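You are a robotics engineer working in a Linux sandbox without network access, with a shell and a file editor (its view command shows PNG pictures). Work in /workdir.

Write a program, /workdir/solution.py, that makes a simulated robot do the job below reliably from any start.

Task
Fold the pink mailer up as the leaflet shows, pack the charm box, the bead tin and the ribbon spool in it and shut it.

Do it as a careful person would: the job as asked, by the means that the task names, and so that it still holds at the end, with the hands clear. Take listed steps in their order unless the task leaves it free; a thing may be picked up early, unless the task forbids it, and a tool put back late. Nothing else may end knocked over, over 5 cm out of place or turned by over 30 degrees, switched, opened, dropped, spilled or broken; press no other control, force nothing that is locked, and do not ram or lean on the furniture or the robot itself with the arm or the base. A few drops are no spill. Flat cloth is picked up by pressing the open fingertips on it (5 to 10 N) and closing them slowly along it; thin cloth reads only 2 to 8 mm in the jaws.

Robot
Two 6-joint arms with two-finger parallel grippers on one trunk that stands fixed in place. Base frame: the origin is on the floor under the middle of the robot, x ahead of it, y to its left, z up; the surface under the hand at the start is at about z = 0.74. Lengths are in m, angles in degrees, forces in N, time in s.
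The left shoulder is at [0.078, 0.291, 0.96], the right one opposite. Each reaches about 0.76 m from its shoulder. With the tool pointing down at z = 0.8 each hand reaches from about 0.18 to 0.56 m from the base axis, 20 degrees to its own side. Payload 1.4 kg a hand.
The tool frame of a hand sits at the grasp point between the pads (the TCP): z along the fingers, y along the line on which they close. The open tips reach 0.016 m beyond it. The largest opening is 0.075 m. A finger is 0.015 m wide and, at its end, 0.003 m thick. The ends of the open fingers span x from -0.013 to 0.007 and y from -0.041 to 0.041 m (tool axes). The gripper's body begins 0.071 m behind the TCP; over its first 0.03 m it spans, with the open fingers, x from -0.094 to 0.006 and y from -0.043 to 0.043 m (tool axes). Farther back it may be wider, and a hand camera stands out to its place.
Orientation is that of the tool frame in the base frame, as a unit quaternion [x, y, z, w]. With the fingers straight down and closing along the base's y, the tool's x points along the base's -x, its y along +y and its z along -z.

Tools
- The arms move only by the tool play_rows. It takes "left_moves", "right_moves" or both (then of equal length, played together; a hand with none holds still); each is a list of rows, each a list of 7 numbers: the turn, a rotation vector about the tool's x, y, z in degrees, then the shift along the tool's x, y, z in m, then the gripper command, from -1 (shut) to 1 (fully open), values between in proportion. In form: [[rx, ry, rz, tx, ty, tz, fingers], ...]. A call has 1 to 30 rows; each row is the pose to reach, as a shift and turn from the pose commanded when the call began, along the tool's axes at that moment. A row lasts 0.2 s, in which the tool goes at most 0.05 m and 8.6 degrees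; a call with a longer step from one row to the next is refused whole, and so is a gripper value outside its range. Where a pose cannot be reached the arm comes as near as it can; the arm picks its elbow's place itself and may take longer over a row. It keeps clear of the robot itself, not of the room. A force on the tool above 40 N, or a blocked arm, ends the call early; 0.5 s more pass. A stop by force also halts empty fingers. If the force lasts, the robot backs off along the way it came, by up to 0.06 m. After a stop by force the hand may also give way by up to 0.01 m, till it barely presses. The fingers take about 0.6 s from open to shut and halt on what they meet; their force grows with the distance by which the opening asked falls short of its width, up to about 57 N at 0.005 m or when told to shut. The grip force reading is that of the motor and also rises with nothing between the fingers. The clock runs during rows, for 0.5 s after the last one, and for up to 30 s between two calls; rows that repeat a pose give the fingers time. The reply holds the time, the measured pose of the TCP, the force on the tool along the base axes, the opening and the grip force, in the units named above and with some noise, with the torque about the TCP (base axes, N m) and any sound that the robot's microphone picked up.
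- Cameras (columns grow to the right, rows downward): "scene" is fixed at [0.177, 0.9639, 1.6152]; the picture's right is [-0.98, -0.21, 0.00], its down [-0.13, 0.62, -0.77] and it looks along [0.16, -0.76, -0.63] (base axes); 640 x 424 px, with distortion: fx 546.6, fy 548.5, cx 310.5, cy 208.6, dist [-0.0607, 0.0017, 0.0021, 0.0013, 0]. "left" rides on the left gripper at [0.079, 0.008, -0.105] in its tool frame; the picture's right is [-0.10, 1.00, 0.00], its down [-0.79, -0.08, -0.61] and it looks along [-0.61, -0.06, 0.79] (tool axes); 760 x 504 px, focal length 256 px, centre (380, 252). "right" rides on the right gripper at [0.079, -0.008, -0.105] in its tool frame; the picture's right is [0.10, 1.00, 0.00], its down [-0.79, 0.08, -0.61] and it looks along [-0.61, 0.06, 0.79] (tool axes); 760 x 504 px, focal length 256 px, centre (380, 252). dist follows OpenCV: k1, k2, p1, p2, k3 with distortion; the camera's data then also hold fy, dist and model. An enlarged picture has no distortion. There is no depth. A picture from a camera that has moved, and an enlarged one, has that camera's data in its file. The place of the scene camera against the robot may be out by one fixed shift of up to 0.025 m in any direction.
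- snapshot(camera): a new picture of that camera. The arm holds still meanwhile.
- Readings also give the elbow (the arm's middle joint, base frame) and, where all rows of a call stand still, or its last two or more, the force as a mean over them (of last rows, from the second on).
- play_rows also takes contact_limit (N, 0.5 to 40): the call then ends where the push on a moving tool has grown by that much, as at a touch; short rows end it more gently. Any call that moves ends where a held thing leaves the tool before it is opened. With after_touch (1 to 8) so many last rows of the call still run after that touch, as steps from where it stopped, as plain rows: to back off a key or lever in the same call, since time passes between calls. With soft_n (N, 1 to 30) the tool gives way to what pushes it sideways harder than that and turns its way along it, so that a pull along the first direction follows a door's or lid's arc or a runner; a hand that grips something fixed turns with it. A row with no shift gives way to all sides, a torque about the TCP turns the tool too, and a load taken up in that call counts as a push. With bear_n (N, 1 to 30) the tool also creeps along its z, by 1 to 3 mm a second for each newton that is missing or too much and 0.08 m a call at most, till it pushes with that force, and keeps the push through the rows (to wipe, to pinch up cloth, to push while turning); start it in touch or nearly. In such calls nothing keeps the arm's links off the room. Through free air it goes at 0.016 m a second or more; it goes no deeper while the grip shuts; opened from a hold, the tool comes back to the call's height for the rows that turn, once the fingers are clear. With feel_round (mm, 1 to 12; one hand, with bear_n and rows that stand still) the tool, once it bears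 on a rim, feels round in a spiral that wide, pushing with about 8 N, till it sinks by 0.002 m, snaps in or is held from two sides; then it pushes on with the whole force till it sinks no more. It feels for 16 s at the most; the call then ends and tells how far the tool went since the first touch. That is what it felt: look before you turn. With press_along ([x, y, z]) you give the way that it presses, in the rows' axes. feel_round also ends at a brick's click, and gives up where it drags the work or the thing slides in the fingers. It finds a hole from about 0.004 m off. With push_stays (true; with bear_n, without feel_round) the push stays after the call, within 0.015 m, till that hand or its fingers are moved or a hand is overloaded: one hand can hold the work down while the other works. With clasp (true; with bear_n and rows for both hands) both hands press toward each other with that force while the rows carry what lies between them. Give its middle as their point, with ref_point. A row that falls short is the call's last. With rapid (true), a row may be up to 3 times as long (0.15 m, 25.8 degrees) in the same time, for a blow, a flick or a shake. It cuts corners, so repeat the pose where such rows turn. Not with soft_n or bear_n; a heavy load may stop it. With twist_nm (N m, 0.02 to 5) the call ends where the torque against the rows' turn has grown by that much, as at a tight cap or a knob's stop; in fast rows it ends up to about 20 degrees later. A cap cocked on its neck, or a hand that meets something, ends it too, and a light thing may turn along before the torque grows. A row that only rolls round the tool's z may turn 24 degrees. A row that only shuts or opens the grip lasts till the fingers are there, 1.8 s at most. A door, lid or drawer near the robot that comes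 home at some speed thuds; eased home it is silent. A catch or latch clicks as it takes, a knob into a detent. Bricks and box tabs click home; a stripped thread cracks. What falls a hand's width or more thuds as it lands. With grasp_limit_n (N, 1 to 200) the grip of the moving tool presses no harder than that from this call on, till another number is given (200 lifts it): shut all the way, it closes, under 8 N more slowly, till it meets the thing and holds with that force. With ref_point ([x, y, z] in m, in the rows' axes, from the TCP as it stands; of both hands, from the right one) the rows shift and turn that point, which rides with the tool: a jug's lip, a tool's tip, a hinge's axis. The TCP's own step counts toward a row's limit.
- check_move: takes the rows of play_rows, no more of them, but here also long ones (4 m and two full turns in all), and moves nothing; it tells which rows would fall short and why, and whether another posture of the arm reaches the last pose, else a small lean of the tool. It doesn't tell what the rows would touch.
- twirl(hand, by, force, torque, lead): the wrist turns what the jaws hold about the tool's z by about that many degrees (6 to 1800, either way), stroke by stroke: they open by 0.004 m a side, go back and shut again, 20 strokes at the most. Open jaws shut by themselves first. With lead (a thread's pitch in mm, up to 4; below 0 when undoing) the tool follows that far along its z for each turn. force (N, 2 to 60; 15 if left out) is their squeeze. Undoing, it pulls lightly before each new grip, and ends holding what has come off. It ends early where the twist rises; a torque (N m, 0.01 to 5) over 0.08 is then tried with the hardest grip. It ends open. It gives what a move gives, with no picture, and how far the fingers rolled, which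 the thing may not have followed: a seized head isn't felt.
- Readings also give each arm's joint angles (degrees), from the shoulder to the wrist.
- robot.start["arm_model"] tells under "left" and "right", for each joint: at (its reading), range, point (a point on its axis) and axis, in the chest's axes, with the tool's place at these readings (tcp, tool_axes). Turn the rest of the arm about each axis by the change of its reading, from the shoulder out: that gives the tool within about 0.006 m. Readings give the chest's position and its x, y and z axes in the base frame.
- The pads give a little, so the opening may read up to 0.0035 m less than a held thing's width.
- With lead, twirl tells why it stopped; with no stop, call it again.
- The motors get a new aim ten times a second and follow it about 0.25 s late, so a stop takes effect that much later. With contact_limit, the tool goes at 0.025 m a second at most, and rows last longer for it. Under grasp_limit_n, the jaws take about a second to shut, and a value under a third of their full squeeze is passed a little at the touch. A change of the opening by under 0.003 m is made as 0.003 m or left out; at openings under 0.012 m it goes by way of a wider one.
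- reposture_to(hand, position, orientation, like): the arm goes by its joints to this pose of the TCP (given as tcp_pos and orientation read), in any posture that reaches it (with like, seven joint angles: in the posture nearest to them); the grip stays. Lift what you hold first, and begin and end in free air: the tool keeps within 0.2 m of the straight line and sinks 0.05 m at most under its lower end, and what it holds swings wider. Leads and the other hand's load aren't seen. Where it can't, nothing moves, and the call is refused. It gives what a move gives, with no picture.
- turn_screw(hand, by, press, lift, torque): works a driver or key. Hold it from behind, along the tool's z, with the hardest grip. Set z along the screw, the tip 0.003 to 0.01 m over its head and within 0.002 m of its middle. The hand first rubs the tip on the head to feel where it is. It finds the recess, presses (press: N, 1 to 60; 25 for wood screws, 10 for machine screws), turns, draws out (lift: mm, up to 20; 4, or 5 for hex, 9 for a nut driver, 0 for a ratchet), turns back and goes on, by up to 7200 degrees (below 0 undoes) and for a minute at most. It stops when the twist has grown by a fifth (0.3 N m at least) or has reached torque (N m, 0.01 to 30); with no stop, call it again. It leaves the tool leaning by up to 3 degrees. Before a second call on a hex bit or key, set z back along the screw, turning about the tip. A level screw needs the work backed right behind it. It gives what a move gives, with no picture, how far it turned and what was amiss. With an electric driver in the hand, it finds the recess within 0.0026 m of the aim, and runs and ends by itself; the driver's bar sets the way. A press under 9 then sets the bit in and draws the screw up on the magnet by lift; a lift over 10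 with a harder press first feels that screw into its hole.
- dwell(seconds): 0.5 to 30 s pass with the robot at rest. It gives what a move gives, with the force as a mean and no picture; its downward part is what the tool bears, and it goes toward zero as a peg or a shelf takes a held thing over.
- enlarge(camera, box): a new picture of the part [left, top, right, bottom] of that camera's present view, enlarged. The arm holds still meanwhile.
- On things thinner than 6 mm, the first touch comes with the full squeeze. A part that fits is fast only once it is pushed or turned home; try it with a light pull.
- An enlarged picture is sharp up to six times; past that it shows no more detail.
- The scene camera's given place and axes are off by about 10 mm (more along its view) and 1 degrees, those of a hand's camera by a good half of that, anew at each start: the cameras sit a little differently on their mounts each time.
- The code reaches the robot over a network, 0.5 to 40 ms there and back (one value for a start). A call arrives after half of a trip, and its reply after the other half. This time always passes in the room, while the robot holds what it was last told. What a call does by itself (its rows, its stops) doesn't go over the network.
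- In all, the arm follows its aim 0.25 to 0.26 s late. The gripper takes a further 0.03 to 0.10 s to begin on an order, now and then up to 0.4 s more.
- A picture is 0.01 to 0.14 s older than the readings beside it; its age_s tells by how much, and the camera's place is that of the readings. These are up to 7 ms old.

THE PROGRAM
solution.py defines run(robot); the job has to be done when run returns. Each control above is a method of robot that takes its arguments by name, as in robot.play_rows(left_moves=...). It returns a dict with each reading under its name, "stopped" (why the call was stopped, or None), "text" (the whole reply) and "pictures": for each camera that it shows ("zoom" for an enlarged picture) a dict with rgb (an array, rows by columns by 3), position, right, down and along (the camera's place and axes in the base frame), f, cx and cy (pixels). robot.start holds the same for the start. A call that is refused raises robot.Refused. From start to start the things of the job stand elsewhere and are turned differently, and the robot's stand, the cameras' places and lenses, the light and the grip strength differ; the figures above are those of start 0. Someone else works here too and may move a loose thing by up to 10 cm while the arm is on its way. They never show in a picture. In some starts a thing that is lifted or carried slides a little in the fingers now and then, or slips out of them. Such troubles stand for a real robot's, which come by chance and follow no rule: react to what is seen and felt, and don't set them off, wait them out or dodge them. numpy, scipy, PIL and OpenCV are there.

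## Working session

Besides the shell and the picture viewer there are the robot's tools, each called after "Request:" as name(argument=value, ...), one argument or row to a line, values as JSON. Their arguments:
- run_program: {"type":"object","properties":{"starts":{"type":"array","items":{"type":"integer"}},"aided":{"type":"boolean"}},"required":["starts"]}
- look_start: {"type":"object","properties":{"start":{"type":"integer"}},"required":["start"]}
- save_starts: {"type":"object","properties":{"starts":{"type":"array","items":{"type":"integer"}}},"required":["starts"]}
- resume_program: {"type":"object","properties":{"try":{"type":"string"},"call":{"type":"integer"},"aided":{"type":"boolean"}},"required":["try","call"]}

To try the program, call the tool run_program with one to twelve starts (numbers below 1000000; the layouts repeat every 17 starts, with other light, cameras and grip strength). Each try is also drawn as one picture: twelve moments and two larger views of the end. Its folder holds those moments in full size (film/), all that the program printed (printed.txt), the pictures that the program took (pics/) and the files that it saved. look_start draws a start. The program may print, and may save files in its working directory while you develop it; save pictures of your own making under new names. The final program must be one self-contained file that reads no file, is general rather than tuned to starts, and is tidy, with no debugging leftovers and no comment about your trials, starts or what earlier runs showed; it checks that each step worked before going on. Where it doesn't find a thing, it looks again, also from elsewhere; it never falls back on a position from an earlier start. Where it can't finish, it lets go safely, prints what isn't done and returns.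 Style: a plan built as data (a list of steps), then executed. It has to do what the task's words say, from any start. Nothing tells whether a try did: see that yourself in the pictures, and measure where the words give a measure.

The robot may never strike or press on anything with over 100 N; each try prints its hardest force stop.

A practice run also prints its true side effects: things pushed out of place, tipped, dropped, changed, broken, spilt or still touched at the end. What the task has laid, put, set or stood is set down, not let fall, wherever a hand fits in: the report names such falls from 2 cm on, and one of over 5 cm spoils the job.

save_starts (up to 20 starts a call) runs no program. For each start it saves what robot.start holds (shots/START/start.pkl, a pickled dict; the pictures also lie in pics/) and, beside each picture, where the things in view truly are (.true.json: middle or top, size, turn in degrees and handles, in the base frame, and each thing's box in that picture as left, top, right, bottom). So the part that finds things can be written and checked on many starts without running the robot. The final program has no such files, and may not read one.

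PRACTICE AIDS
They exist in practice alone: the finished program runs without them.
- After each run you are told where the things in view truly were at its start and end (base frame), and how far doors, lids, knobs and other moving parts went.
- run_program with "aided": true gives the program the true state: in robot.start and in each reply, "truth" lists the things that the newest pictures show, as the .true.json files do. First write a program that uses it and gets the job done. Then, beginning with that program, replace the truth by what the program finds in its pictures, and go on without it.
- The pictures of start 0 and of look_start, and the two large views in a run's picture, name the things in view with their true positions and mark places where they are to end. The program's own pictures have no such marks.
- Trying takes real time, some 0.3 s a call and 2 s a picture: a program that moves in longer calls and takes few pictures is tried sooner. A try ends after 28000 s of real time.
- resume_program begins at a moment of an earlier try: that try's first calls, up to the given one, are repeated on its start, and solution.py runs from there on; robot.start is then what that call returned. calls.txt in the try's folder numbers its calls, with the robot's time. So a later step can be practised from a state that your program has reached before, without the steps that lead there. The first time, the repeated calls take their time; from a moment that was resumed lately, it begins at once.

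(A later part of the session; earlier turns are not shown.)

```bash
cd /workdir; ls; wc -l src/*.py solution.py; diff solution.py old/solution_101.py && echo same; cat src/e_track.py
```

```text
ba0.py
build.sh
cal0.py
cal1.py
cal2.py
dev
dry.sh
fr.py
geo0.py
lg.sh
mont.py
old
pics
rect0.py
rs.sh
runs
shots
sm.sh
solution.py
src
start0
t_guess.py
tl.sh
   136 src/a_geom.py
   267 src/b_arm.py
    66 src/c_box.py
   115 src/c_vision.py
   129 src/d_blank.py
   209 src/e_track.py
    85 src/f_items.py
   261 src/g_bench.py
   363 src/h_fold.py
   206 src/i_pack.py
   140 src/j_shut.py
    93 src/z_plan.py
  2072 solution.py
  4142 total
same
# ---------------------------------------------------------------- following the mailer as it is folded

NAMES = list(PANELS)
CORNERS = np.array([np.pad(panel.corners, ((0, 8 - len(panel.corners)), (0, 0)), "edge") for panel in PANELS.values()])
INWARD = np.cross(Z, np.roll(CORNERS, -1, axis=1) - CORNERS)
MARKS = [edge_marks(panel.corners, 0.006) for panel in PANELS.values()]
MARK_POINTS, MARK_DIRECTIONS = (np.vstack(part) for part in zip(*MARKS))
MARK_PANELS = np.repeat(range(len(NAMES)), [len(points) for points, _ in MARKS])


def hangs_from(name, crease):
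    return name is not None and (name == crease or hangs_from(PANELS[name].parent, crease))


HANGS_FROM = np.array([[hangs_from(name, crease) for crease in NAMES] for name in NAMES])


class Shape:
    """A state of the mailer. While it is tipped, its back wall lies on the table."""

    def __init__(self, M, angles):
        self.M, self.angles = M, {name: angles.get(name, 0.0) for name in NAMES[1:]}
        self.tipped = angles.get("tipped", 0) > 0
        self.angles["tipped"] = max(self.angles["back wall"], 1e-3) * self.tipped
        self.poses = M @ np.array(list(fold(self.angles).values()))

    def bent(self, changes):
        return Shape(self.M, {**self.angles, **changes})

    def moved(self, x, y, yaw):
        other = copy(self)
        other.M = self.M @ pose(rot(Z, yaw), (x, y, 0))
        other.poses = other.M @ inv(self.M) @ self.poses
        return other

    def first_hit(self, eye, points):
        """For the line of sight through each point: the first panel on it, and how far behind the point that is."""
        turns = self.poses[:, :3, :3]
        eyes, rays = (eye - self.poses[:, None, :3, 3]) @ turns, (points - eye) @ turns
        share = -eyes[..., 2] / (rays[..., 2] + 1e-12)
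        sides = (eyes + share[..., None] * rays) @ INWARD.transpose(0, 2, 1) - (CORNERS * INWARD).sum(2)[:, None]
        share = np.where((sides >= 0).all(2) & (share > 0), share, np.inf)
        return share.argmin(0), (share.min(0) - 1) * np.linalg.norm(points - eye, axis=1)

    def edges(self, picture):
        """The edge points that the camera should see: panel, place, pixel, normal, and whether no card is behind."""
        eye, turns, origins = picture.pose[:3, 3], self.poses[MARK_PANELS, :3, :3], self.poses[MARK_PANELS, :3, 3]
        faces = turns[..., 2] * np.sign(((eye - origins) * turns[..., 2]).sum(1, keepdims=True))
        points = np.einsum("nij,nj->ni", turns, MARK_POINTS) + origins + faces * CARD / 2
        directions = np.einsum("nij,nj->ni", turns, MARK_DIRECTIONS)
        outward = np.cross(points - eye, directions)
        outward *= np.sign((outward * np.cross(directions, turns[..., 2])).sum(1, keepdims=True))
        outward /= np.linalg.norm(outward, axis=1, keepdims=True) + 1e-12
        beside, gap = self.first_hit(eye, points + 0.003 * outward)
        level = (np.abs((self.poses[beside, :3, 2] * faces).sum(1)) > 0.85) & (gap < 0.015)
        pixels, normals = across_edges(picture, points, directions, outward)
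        shown = ((pixels > 4) & (pixels < np.array(picture.light.shape[::-1]) - 5)).all(1)
        shown &= (self.first_hit(eye, points)[1] > -0.002) & ~level & (gap > -0.004)
        return MARK_PANELS[shown], points[shown], pixels[shown], normals[shown], np.isinf(gap[shown])

    def twists(self, panels, points):
        """How fast the points move with each of: x and y (mm), the heading and the creases' angles (degrees)."""
        axes, pivots, carried = -self.poses[:, :3, 1], self.poses[:, :3, 3], HANGS_FROM[panels] * 1.0
        axes[0], pivots = Z, np.vstack([self.M[:3, 3], pivots[1:]])
        carried[:, NAMES.index("back wall")] -= self.tipped
        turns = np.cross(axes, points[:, None] - pivots) * carried[..., None] * np.pi / 180
        return np.concatenate([np.broadcast_to(self.M[:3, :2].T / 1000, (len(points), 2, 3)), turns], axis=1)


class View:
    """A picture, made ready to be compared with shapes of the mailer that lie about at M."""

    def __init__(self, picture, M):
        self.picture, self.card = picture, picture.card().astype(np.float32)
        self.small = cv2.resize(self.card, None, fx=0.5, fy=0.5, interpolation=cv2.INTER_AREA)
        self.scale = picture.focal[0] / max(app(inv(picture.pose), app(M, 0.04 * Z))[2], 0.1)   # pixels to the metre

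    def cover(self, shape):
        """Square centimetres of pink within the shape's silhouette, less those of other colours."""
        turns, origins = shape.poses[:, :3, :3], shape.poses[:, None, :3, 3]
        corners = self.picture.project(CORNERS @ turns.transpose(0, 2, 1) + origins)
        mask = np.zeros(self.small.shape, np.uint8)
        for polygon in np.round(np.clip(corners - 0.5, -4000, 4000) * 4).astype(np.int32):
            cv2.fillConvexPoly(mask, polygon, 1, shift=3)
        return self.small[mask > 0].sum() * (200 / self.scale) ** 2

    def contrast(self, pixels, normals, reach):
        """The change of shade across each normal, at offsets up to reach; none where a dark hand may be in the way."""
        offsets = np.arange(-reach - 1.5, reach + 1.6, 0.5)
        shade = profiles(self.picture.shade[..., 1], pixels, normals, offsets)
        known = profiles(self.card, pixels, normals, np.array([-3.0, 3.0])).any(1)
        return np.abs(shade[:, 4:] - shade[:, :-4]), known

    def support(self, shape):
        """The cover, and the centimetres of the shape's edges that show in the picture less those that do not."""
        _, _, pixels, normals, _ = shape.edges(self.picture)
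        contrast, known = self.contrast(pixels, normals, 1)
        return self.cover(shape) + 0.6 * (np.clip(np.nan_to_num(contrast).max(1)[known] / 0.12, 0, 1) - 0.55).sum()

    def agreement(self, shape, slack):
        """For each point of the silhouette that can be judged, whether the pink ends within the slack of it."""
        _, points, pixels, normals, outer = shape.edges(self.picture)
        picture, both = self.picture, np.array([-slack, slack])
        depth = app(inv(picture.pose), points)[:, 2:]
        inside, outside = profiles(self.card, pixels, normals * picture.focal[0] / depth, both)[outer].T
        within, beyond = (shape.first_hit(picture.pose[:3, 3], picture.points(pixels, depth, normals * aside))[1][outer]
                          for aside in both)
        judged = (np.abs(inside) > 0.5) & (np.abs(outside) > 0.5) & np.isfinite(within) & np.isinf(beyond)
        return (inside > outside)[judged] & (inside * outside < 0)[judged]

    def misses(self, shape, reach):
        """How far (mm) the picture's edges lie from the shape's, and how that changes with the shape."""
        panels, points, pixels, normals, outer = shape.edges(self.picture)
        span = max(2, round(reach * self.scale))
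        found, offsets = pink_ends(self.picture, pixels, normals, span)
        if reach < 0.006:
            contrast, known = self.contrast(pixels, normals, span)
            index, peak = summit(contrast)
            found = np.where(outer, found, known & (peak > 0.08))
            offsets = np.where(outer, offsets, 0.5 * index - span - 0.5)
        else:
            found &= outer
        moved = [self.picture.project(points + 1e-4 * axis) - pixels for axis in (X, Y, Z)]
        slopes = (moved * normals).sum(2).T / 1e-4
        size = np.linalg.norm(slopes, axis=1) / 1000 + 1e-9
        rates = np.einsum("nki,ni->nk", shape.twists(panels, points), slopes / size[:, None])
        return (offsets / size)[found], rates[found]


def refine(views, shape, leeway, reaches):
    """Draw the shape's edges on to those in the pictures. Each of its measures may change by about its leeway,
    and each camera may see it a little off."""
    count, leeway = len(leeway), np.r_[leeway, np.tile((1.5, 1.5, 0.3), len(views))]
    change = np.zeros(len(leeway))
    for reach in reaches:
        parts = [view.misses(shape.moved(*off / (1000, 1000, 1)), reach)
                 for view, off in zip(views, change[count:].reshape(-1, 3))]
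        misses, slopes = (np.concatenate(part) for part in zip(*parts))
        slopes = np.c_[slopes, block_diag(*(own[:, :3] for _, own in parts))]
        step, noise = np.zeros(len(leeway)), 1.5 + 300 * reach
        for _ in range(5):
            weighted = slopes.T / (noise ** 2 + 9 * (misses - slopes @ step) ** 2)
            step = np.linalg.solve(weighted @ slopes + np.diag(leeway ** -2.0),
                                   weighted @ misses - change / leeway ** 2)
        change += step
        shape = shape.moved(*step[:3] / (1000, 1000, 1))
        shape = shape.bent({name: shape.angles[name] + by for name, by in zip(NAMES[1:], step[3:])})
    return shape


def best_covering(views, shapes):
    return max(shapes, key=lambda shape: sum(view.cover(shape) for view in views))


def settle(views, shape):
    """Shift and turn the shape, by ever smaller steps, for as long as it covers more pink."""
    for step in (0.016, 0.008, 0.004):
        ways = np.r_[np.eye(3), -np.eye(3)] * (step, step, 400 * step)
        for _ in range(8):
            best = best_covering(views, [shape] + [shape.moved(*way) for way in ways])
            if best is shape:
                break
            shape = best
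    return shape


def track(pictures, M, angles, outcome, locked):
    """The mailer's pose and angles, and the share of its silhouette that the pictures bear out.
    It was last at M with these angles; since then the creases in outcome were meant to take the angles given there.
    Locked creases stay as they are."""
    views, meant = [View(picture, M) for picture in pictures], {**angles, **outcome}
    free = [name for name in NAMES[1:] if name not in locked]
    creases = [name for name in free if name in outcome]
    leeway = np.array([15, 15, 6] + [10 if name in creases else 4 if name in free else 0.01 for name in NAMES[1:]])

    def merit(shape):
        surprise = sum(abs(shape.angles[name] - meant.get(name, 0)) for name in NAMES[1:])
        return sum(view.support(shape) for view in views) - 0.1 * surprise

    def agreement(shape):
        agreed = np.concatenate([view.agreement(shape, 0.006) for view in views])
        return agreed.sum() / (len(agreed) + 2)

    def fitted(shape, creases):
        shape = settle(views, shape)
        for name in creases:
            ends = angles.get(name, 0), meant.get(name, 0)
            others = [shape.bent({name: angle}) for angle in np.arange(min(ends) - 20, max(ends) + 32, 4)]
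            shape = max([shape] + others, key=merit)
        return refine(views, shape, leeway, (0.02, 0.012, 0.008, 0.005, 0.004, 0.003, 0.003))

    starts = [Shape(M, meant), Shape(M, angles)][:1 + bool(outcome)]
    best = max((fitted(shape, creases) for shape in starts), key=merit)
    if agreement(best) < 0.8:
        grid = list(product(*[np.linspace(-0.12, 0.12, 9)] * 2, range(-45, 46, 15)))
        starts = [best_covering(views, (shape.moved(*way) for way in grid)) for shape in starts]
        best = max([best] + [fitted(shape, creases) for shape in starts], key=merit)
    if agreement(best) < 0.85:
        best = max(best, fitted(best, free), key=merit)
    return best.M, best.angles, agreement(best)


def in_place(picture, M, angles):
    """Whether the mailer is still at M: it is not if it would cover clearly more pink some way off."""
    view, shape = View(picture, M), Shape(M, angles)
    best = settle([view], shape)
    return view.cover(best) - view.cover(shape) < 6 or np.dot(apart(best.M, M), (1, 0.0015)) < 0.0115
```

```bash
cd /workdir; cat src/g_bench.py; cat src/i_pack.py
```

```text
# ---------------------------------------------------------------- what the hands can do to the mailer

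PARKED = {"left": downward((0.28, 0.33, 0.97)), "right": downward((0.28, -0.45, 0.97))}

# Where on the table the arms do each step best: x, y, heading, and what of the mailer lies flat meanwhile.
CROSS, BOX = rectangle(0.06, 0.222), rectangle(0.065, 0.095)
STATIONS = {"pry": (0.375, -0.195, -26, OUTLINE),
            "fold": (0.375, -0.12, -65, OUTLINE[OUTLINE[:, 0] > -0.06]),
            "right ears": (0.375, -0.195, -9, CROSS),
            "left ears": (0.36, -0.195, -3, CROSS),
            "right side": (0.362, -0.195, 4, CROSS),
            "left side": (0.368, -0.185, -2, BOX),
            "pack": (0.33, -0.035, -12, np.array(mirrored([(0.11, 0.14), (0.06, 0.14), (-0.065, 0.1)]))),
            "wings": (0.33, -0.08, 13, BOX),
            "shut": (0.468, -0.095, -11, BOX)}


def grip(x, y, lean, flip):
    """The tool's pose in a panel's axes, with its tips at x, y. Without lean (toward y) they point at the crease."""
    z = np.array([-cos(lean), sin(lean), 0])
    R = np.column_stack([np.cross(flip * Z, z), flip * Z, z])
    return pose(R, np.array([x, y, 0]) - R @ TIP)


class Bench(Rig):
    """The robot at the mailer, whose pose is self.M. Points, directions and forces are given in the mailer's axes."""

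    def __init__(self, robot):
        super().__init__(robot)
        self.M, self.angles = None, {}
        self.sure = False                         # whether the last look bore that out
        self.doubted = None                       # its pose when a glance last told that it had been moved
        self.rolled, self.latched = set(), set()  # the sides that are rolled over, and those whose tabs have clicked
        self.holder = None                        # the hand that holds the mailer down, and its force
        self.busy = dict.fromkeys(SIDES, False)   # the hands that are at the mailer
        self.tray, self.edge = None, None         # the tray's pose, and an x at which there is table for certain
        self.tries, self.attempt = Counter(), 1

    def demand(self, condition, otherwise):
        if not condition:
            raise Trouble(otherwise)

    def manages(self, what, action, *arguments):
        try:
            action(*arguments)
        except (Trouble, ValueError, self.robot.Refused) as trouble:
            print(f"Trouble as it went to {what}: {trouble}")
            return False
        return True

    def perform(self, step):
        """Try a step, take the hands off if it goes wrong, and look at what has come of it."""
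        self.tries[step.what] += 1
        self.attempt = self.tries[step.what]
        if not self.manages(step.what, step.action, self):
            self.manages("let go", self.stand_off)
        if self.M is not None and not self.manages("look", self.see, step.outcome):
            self.manages("raise the hands", self.rise)
            self.manages("look", self.see, step.outcome)

    def angle(self, name):
        return self.angles.get(name, 0.0)

    def vec(self, v):
        return np.asarray(v, float) @ self.M[:3, :3].T

    def panel(self, name, changes=None):
        """A panel's pose in the mailer's axes, with some creases at other angles than they have now."""
        return fold({**self.angles, **(changes or {})})[name]

    def place(self, name, changes=None, M=None):
        return (self.M if M is None else M) @ self.panel(name, changes)

    def hand(self, point, z, x, at=TIP):
        """The tool's pose that has its point `at` on `point`, its z along z and its x about along x."""
        R = frame(z, x)
        return self.M @ pose(R, np.asarray(point, float) - R @ at)

    def off(self, T, by):
        return shifted(T, self.vec(by))

    # looking

    def viewpoint(self, side, target, offsets, askance=0):
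        """A pose from which the camera faces the target, past the fingers: from the first offset (back, outward, up)
        that is in easy reach."""
        arm, best = self.arms[side], (-np.inf, None)
        for ahead, aside, up in offsets:
            sight = np.array([ahead, -SIGN[side] * aside, -up])
            for swivel, turn in product((0, 30, -30, 60), (askance, -askance)):
                R = frame(sight, rot(Z, SIGN[side] * swivel) @ (sight * (-1, -1, 0))) @ rot(X, turn) @ rot(Y, 19)
                T = pose(R, target - sight - R @ arm.mount[:3, 3])
                room = min(arm.room(T), 500 * (T[0, 3] - 0.2))
                if room > 12:
                    return T
                best = max(best, (room, T), key=lambda pair: pair[0])
        return best[1]

    def lookout(self, side, higher=0.0):
        offsets = product((0.13, 0.2, 0.07), (0.26 - higher, 0.33), (0.31 + higher, 0.26))
        return self.viewpoint(side, app(self.M, (0.04, 0, 0.04)), offsets, 16)

    def see(self, outcome=None):
        """Bring the free hands to their lookouts and find the mailer's pose and its creases' angles anew; if in doubt,
        or if it has gone far, once more from elsewhere. The outcome holds the angles that creases were meant to take
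        since the last look."""
        free = [side for side in SIDES if not self.busy[side]]
        for higher, margin in ((0, 0.04), (0.05, 0.15)):
            self.move({side: self.arms[side].swing([self.lookout(side, higher)]) for side in free}, step=0.04, linger=1)
            expected, around = self.M, np.vstack([self.outline(), self.outline(outcome)])
            self.estimate([self.look_at(side, around, margin) for side in free], outcome or {})
            if self.sure and apart(expected, self.M)[0] < 0.05:
                return

    def glance(self, side):
        """Make sure, from where the hand is, that the mailer has not been moved in the meantime.
        If a good look has just shown such an alarm to be false, this view is not asked again."""
        doubted, self.doubted = self.doubted, None
        false_alarm = doubted is not None and apart(doubted, self.M)[0] <= 0.007
        if not false_alarm and not in_place(self.look(side), self.M, self.angles):
            self.doubted = self.M
            raise Trouble("the mailer has been moved")

    def outline(self, changes=None):
        poses = fold({**self.angles, **(changes or {})})
        return np.vstack([app(self.M @ T, PANELS[name].corners) for name, T in poses.items()])

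    def look_at(self, side, points, margin):
        """A picture enlarged to the surroundings of these points."""
        arm = self.arms[side]
        local = app(inv(arm.pose @ arm.mount), points)
        depth = np.maximum(local[:, 2:], 0.05)
        pixels, pad = arm.centre + arm.focal * local[:, :2] / depth, arm.focal * margin / depth
        low, high = (pixels - pad).min(0), (pixels + pad).max(0)
        half = arm.centre * min(1, ((high - low) / 2 / arm.centre).max())
        middle = np.clip((low + high) / 2, half, 2 * arm.centre - half)
        return self.look(side, np.r_[middle - half, middle + half].astype(int).tolist())

    def estimate(self, pictures, outcome):
        self.M, self.angles, agreement = track(pictures, self.M, self.angles, outcome, self.locked())
        self.sure = agreement > 0.75

    def locked(self):
        """The creases that cannot move, or cannot be seen any more."""
        names = [name for side in self.latched for name in side_wall(side)]
        return names + END_WALLS * (len(self.latched) == 2) + WINGS * int(self.angle("lid") > 45)

    # moving

    def clear(self, M, outline):
        """The pose M, as much farther to the right as it takes for the outline to stay clear of the tray."""
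        points = edge_marks(np.c_[outline, 0 * outline[:, 0]])[0]
        while beyond_tray(app(inv(self.tray) @ M, points)).min() < 0.012:
            M = shifted(M, -0.005 * Y)
        return M

    def station(self, name):
        x, y, yaw, outline = STATIONS[name]
        return self.clear(on_table(max(x, self.edge + (0.12 if name == "pry" else 0.055)), y, yaw), outline)

    def is_at(self, name, distance=0.02, angle=6):
        return steps_apart(self.M, self.station(name), distance, angle) < 1

    def route(self, name):
        goal = self.station(name)
        count = int(steps_apart(self.M, goal, 0.01, 4)) + 1
        return [self.clear(between(self.M, goal, (k + 1) / count), STATIONS[name][3]) for k in range(count)]

    def carry(self, station):
        """Slide the mailer to a station with the hands that are at it."""
        if self.is_at(station, 0.006, 2):
            return
        way, held = self.route(station), {side: inv(self.M) @ self.arms[side].aim for side in SIDES if self.busy[side]}
        self.move({side: [M @ G for M in [self.M, *way]] for side, G in held.items()}, dict.fromkeys(held, -1 * Z),
                  step=0.025, linger=1)
        self.M = way[-1]
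        if self.holder:
            self.press(self.holder[0], self.arms[self.holder[0]].aim, self.holder[1])

    def come(self, side, goals, opening):
        """Take a hand through these poses. The other one, unless it is at work on the mailer, makes room."""
        goals = {side: np.reshape(goals, (-1, 4, 4))}
        if not self.busy[OTHER[side]]:
            goals[OTHER[side]] = [PARKED[OTHER[side]]]
        self.arms[side].opening = opening
        self.move({side: self.arms[side].swing(poses) for side, poses in goals.items()}, linger=1)

    def approach(self, side, goals, opening):
        self.come(side, goals, opening)
        if not any(self.busy.values()):
            self.glance(side)
        self.busy[side] = True

    def leave(self, side, path, **options):
        self.go(side, path, **options)
        self.busy[side] = False
        if self.holder and self.holder[0] == side:
            self.holder = None

    def press(self, side, T, force):
        """Hold the mailer down with the hand at this pose."""
        self.go(side, T, -force * Z, step=0.015, linger=1)
        self.holder = side, force

    def work(self, side, path, pushes=0.0, opening=None, **options):
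        """Move one hand, pushing as told; a hand that holds the mailer down leans against that push."""
        if opening is not None:
            self.arms[side].opening = opening
        path = np.reshape(path, (-1, 4, 4))
        paths, pushes = {side: path}, {side: self.vec(np.broadcast_to(pushes, (len(path), 3)))}
        if self.holder and self.holder[0] != side:
            other, force = self.holder
            paths[other], pushes[other] = self.arms[other].aim, -force * Z - 0.5 * pushes[side][-1] * (1, 1, 0)
        self.move(paths, pushes, **options)

    def lag(self, side, direction):
        """By how much the fingertips are short of their aim, in this direction."""
        return (app(self.arms[side].aim, TIP) - app(self.arms[side].pose, TIP)) @ self.vec(direction)

    def insist(self, side, stages, least, most):
        """Go to each stage's pose, pushing in its direction as hard as it takes, within limits."""
        for T, direction in stages:
            for _ in range(3):
                force = np.clip(self.arms[side].felt() @ self.vec(direction), least, most)
                self.work(side, T, force * direction, step=0.015)
                if self.lag(side, direction) < 0.005 or force == most:
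                    break

    def pinch(self, side, name, G, run_up=0.05, opening=0.04):
        T = self.place(name) @ G
        early = shifted(back(T, run_up + 0.02), 0.03 * Z)
        self.approach(side, [early] * int(self.arms[side].room(early) > 3) + [back(T, run_up)], opening)
        self.go(side, T, step=0.02, linger=1)
        self.demand(0.0012 < self.fingers(side, 0, grasp_limit_n=200) < 0.005, f"the {side} hand has missed the {name}")

    def let_go(self, side, run_up=0.07, opening=0.04):
        arm = self.arms[side]
        self.go(side, arm.aim)
        self.fingers(side, opening)
        self.leave(side, back(arm.aim, run_up))

    def stand_off(self):
        """Take the hands off whatever they are at, out along their fingers and up."""
        for side in sorted(SIDES, key=lambda side: bool(self.holder) and self.holder[0] == side):
            arm = self.arms[side]
            if not self.busy[side]:
                continue
            self.manages("ease off", self.go, side, arm.pose)
            if self.width(side) > 0.001:
                self.manages("open the hand", self.fingers, side, min(self.width(side) + 0.015, 0.075))
            for distance, rise in ((0.06, 0.05), (0.06, 0.0), (0.03, 0.03), (0.0, 0.05)):
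                out = back(arm.aim, distance)
                if self.manages("draw back", self.go, side, [out, shifted(out, rise * Z)]):
                    break
        self.busy, self.holder = dict.fromkeys(SIDES, False), None

    def rise(self):
        for side, arm in self.arms.items():
            self.manages("raise a hand", self.go, side, [back(arm.pose, 0.04), shifted(back(arm.pose, 0.04), 0.06 * Z)])


# ---------------------------------------------------------------- packing

LEANS = range(-12, 48, 3)
# The items go in a row across the box, clear of the lid's wings: where each lands, and whereto it then slides.
ROW = {"charm box": (0.05, 0.05), "bead tin": (-0.006, 0.002), "ribbon spool": (-0.055, -0.049)}


class Packing(Bench):

    def __init__(self, robot):
        super().__init__(robot)
        self.places = {}    # the poses of the items that were last seen outside the box
        self.stowed = {}    # the places of the others, in the box's axes
        self.end = None     # the side at which the row begins: 1 left, -1 right
        self.load = None    # the item in the left hand, and the hand's poses since it took it

    def inside(self, place):
        return (np.abs(app(inv(self.M), place[:3, 3])[:2]) < (0.055, 0.083)).all()

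    def is_packed(self, name):
        if name not in self.stowed or self.end is None:
            return False
        ahead, aside, _ = self.stowed[name]
        clear_of_lid = abs(ahead) < 0.02 and abs(aside) + ITEMS[name].length / 2 < 0.0795
        return clear_of_lid and self.end * aside > ROW[name][1] - 0.007

    def spot(self, picture, name, around, reach):
        """The item's pose on the tray, in the box or on the table, or None."""
        around = shifted(on_table(*around[:2, 3], heading(around)), TRAY_FLOOR * Z)
        place = find_item(picture, Shape(self.M, self.angles), name, around, reach)
        if place is not None:
            on_tray = (np.abs(app(inv(self.tray), place[:3, 3])[:2]) < TRAY_HALF + 0.01).all()
            sight = app(place, ITEM_HEIGHT * Z) - picture.pose[:3, 3]
            level = CARD if self.inside(place) else TRAY_FLOOR * on_tray
            place = shifted(place, sight / sight[2] * (level - TRAY_FLOOR))
            self.forget(name)
            if self.inside(place):
                self.stowed[name] = app(inv(self.M), place[:3, 3])
            else:
                self.places[name] = place
        return place

    def forget(self, name):
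        self.places.pop(name, None)
        self.stowed.pop(name, None)

    def over_tray(self, ahead, aside):
        """A pose of the left hand from which its camera faces a point that far from the middle of the tray."""
        offsets = product((0.12 + ahead, 0.2 + ahead, 0.05 + ahead), (0.08, 0.16, 0), (0.36, 0.3))
        return self.viewpoint("left", self.tray[:3, 3] + (ahead, aside, 0), offsets)

    def over_box(self):
        """A pose of the left hand from which its camera sees the box's floor, as steeply as the arm allows."""
        arm = self.arms["left"]
        cameras = [self.in_box(0.079 + 0.22 * sin(lean - 3), 0.24) @ downward((0, 0, 0), 0, lean)
                   for lean in (0, 6, 12, 18, 24)]
        return max((C @ pose(None, -arm.mount[:3, 3]) for C in cameras), key=lambda T: min(arm.room(T), 8))

    def look_for(self, name):
        """The item's pose, from above the tray or the box, or else from other sides."""
        views = [self.over_tray(0.04, -0.03), self.over_tray(0.16, 0), self.over_tray(-0.06, -0.05)]
        views.append(self.lookout("left"))
        views.insert(0 if name in self.stowed else 1, self.over_box())
        middle = between(self.tray, self.M, 0.3)
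        for T in views:
            if not self.manages("get a view", partial(self.travel, opening=0.075, linger=1), "left", T):
                continue
            picture = self.look("left")
            found = {other: self.spot(picture, other, middle, 0.33) for other in ITEMS if not self.is_packed(other)}
            if found[name] is not None:
                return found[name]
        raise Trouble(f"the {name} is not to be seen")

    def facing(self, name, place):
        """The item's pose with its x along the row, or else away from the shoulder, as far as its shape allows."""
        away = bearing(place[:3, 3] - self.arms["left"].points[0])
        away = np.interp(app(inv(self.M), place[:3, 3])[0], (0.1, 0.18), (heading(self.M) + 10, away))
        turn = ((heading(self.M) - 90 if self.near_box(place) else away) - heading(place) + 180) % 360 - 180
        return place @ pose(rot(Z, turn if ITEMS[name].round else 180 * round(turn / 180)))

    def near_box(self, place):
        return (np.abs(app(inv(self.M), place[:3, 3])[:2]) < (0.08, 0.165)).all()

    def in_box(self, aside, height=0.0):
        return self.M @ pose(rot(Z, -90), (-0.001, aside, CARD + height))

    def ease(self, lean, places):
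        """How well the left arm reaches these places with the hand at this lean."""
        rooms = [self.arms["left"].room(shifted(P, up * Z) @ item_grip(lean)) for P in places for up in (0, 0.05)]
        return min(*rooms, 25) - 0.1 * abs(lean - 19)

    def best_way(self, name, place):
        """The hand's lean, the end at which the row begins, and a stop on the tray if the item needs one."""
        now = [app(inv(self.M), place[:3, 3])[1]] * int(self.inside(place))
        ways = [(self.ease(lean, [place, shifted(place, 0.03 * Z), self.in_box(end * ROW[name][0])]), lean, end)
                for end in ([self.end] if any(map(self.is_packed, ITEMS)) else [1, -1])
                for lean in LEANS if all(hand_fits(lean, aside) for aside in [end * ROW[name][0], *now])]
        ease, lean, end = max(ways, default=(0, 0, 0))
        if ease > 3:
            return lean, end, None
        stops = [self.facing(name, self.tray @ pose(None, (x, 0, TRAY_FLOOR))) for x in (0, -0.045, 0.045, -0.09, 0.09)]
        others = [P for other, P in self.places.items() if other != name]
        stop = max(stops, key=lambda stop: min([0.06] + [apart(stop, P)[0] for P in others]))
        leans = [lean for lean in LEANS if all(hand_fits(lean, aside) for aside in now)]
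        ease, lean = max(((self.ease(lean, [place, stop]), lean) for lean in leans), default=(0, 0))
        self.demand(ease > 0, f"the {name} is out of reach")
        return lean, self.end, stop

    def pack(self, name):
        """Hover over the item until it is seen to lie still, take it, and put it in the box or nearer to it.
        The right hand watches the box from afar."""
        self.travel("right", downward((0.31, self.M[1, 3] - 0.36, 0.96), pitch=15, roll=20))
        place = self.facing(name, self.look_for(name))
        for _ in range(4):
            lean, self.end, stop = self.best_way(name, place)
            G, inside = item_grip(lean), self.inside(place)
            hover = shifted(place @ G, (0.085 if self.near_box(place) else 0.05) * Z)
            self.travel("left", self.over_box() if inside else hover, opening=0.075, linger=1)
            before, place = place, self.spot(self.look("left"), name, place, 0.12)
            self.demand(place is not None, f"the {name} is no longer there")
            place = self.facing(name, place)
            if self.is_packed(name):
                return
            if apart(before, place)[0] < 0.008:
                break
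        if inside:
            self.travel("left", hover, opening=ITEMS[name].width + 0.008)
        self.take(name, place @ G)
        if stop is not None:
            self.bear([shifted(T @ G, (0.075 if inside else 0.035) * Z) for T in (place, stop)])
            self.set_down(stop @ G, 0.05)
            return
        if not inside:
            gate = self.off(self.in_box(max(0.2, app(inv(self.M), place[:3, 3])[1] - 0.02), 0.075) @ G, -0.02 * X)
            level = shifted(place @ G, 0.075 * Z)
            self.bear([level, pose(between(level, gate, 0.5)[:3, :3], gate[:3, 3]), gate])
            self.glance("right")
        self.put_in(name, G, 0.03 if inside else 0.078)

    def take(self, name, T):
        self.busy["left"] = True
        self.home_in("left", shifted(T, 0.025 * Z), step=0.02)
        self.go("left", shifted(self.arms["left"].aim, -0.025 * Z), step=0.02, linger=1)
        self.fingers("left", 0, grasp_limit_n=15)
        self.call("dwell", seconds=0.7)
        self.demand(abs(self.width("left") - ITEMS[name].width + 0.001) < 0.005, f"the hand has missed the {name}")
        self.load = name, [T]
        self.forget(name)
        self.go("left", shifted(T, 0.03 * Z), carrying=True)

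    def holds(self):
        return self.load is not None and self.width("left") > ITEMS[self.load[0]].width - 0.008

    def bear(self, poses):
        self.travel("left", poses, carrying=True, linger=1)
        self.load[1].extend(poses)
        self.demand(self.holds(), f"the {self.load[0]} has slipped out")

    def put_in(self, name, G, height):
        """Over the wall, see how the item sits in the fingers; land it, slide it up to the others and look."""
        landing, slot = self.end * np.array(ROW[name])
        self.bear([self.in_box(0.6 * landing, height) @ G])
        expected = self.arms["left"].pose @ inv(G)
        held = find_item(self.look("left"), Shape(self.M, self.angles), name, expected, 0.015)
        if held is not None:
            G = shifted(G, -app(inv(expected), held[:3, 3]) * X)
        self.go("left", [self.in_box(landing, h) @ G for h in (min(height, 0.05), 0.025)], step=0.02, carrying=True)
        self.go("left", self.in_box(landing, 0.004) @ G, step=0.01, carrying=True)
        self.home_in("left", self.in_box(slot, 0.004) @ G, step=0.01, carrying=True)
        self.set_down(shifted(self.arms["left"].aim, -0.004 * Z), 0.085)
        self.travel("left", self.over_box(), linger=1)
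        picture = self.look("left")
        self.estimate([picture], {})
        for other in [name, *filter(self.is_packed, ITEMS)]:
            self.spot(picture, other, self.in_box(0), 0.07)

    def set_down(self, T, height):
        """Set the load down with the hand at this pose, and lift the hand off it to that height."""
        self.go("left", [shifted(T, 0.004 * Z), T], [0 * Z, -0.4 * Z], step=0.01, linger=1, carrying=True)
        self.go("left", self.arms["left"].pose)
        self.fingers("left", ITEMS[self.load[0]].width + 0.006)
        self.load = None
        self.leave("left", [back(T, rise / -T[2, 2]) for rise in (0.025, height)], step=0.025)

    def put_back(self):
        way = self.load[1]
        self.go("left", [*way[:0:-1], shifted(way[0], 0.04 * Z)])
        self.set_down(way[0], 0.085)

    def stand_off(self):
        if self.holds():
            self.manages(f"put the {self.load[0]} back", self.put_back)
        self.load = None
        super().stand_off()


def item_grip(lean):
    R = downward((0, 0, 0), 0, lean)[:3, :3]
    return pose(R, 0.007 * Z - R @ TIP)


def hand_fits(lean, aside):
    """Whether the fingers, which widen toward their backs, and the camera keep clear of both side walls."""
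    return (-0.021 - aside) / 0.0016 <= lean <= np.interp(aside, (-0.045, -0.02, 0, 0.05), (24, 40, 42, 15))
```

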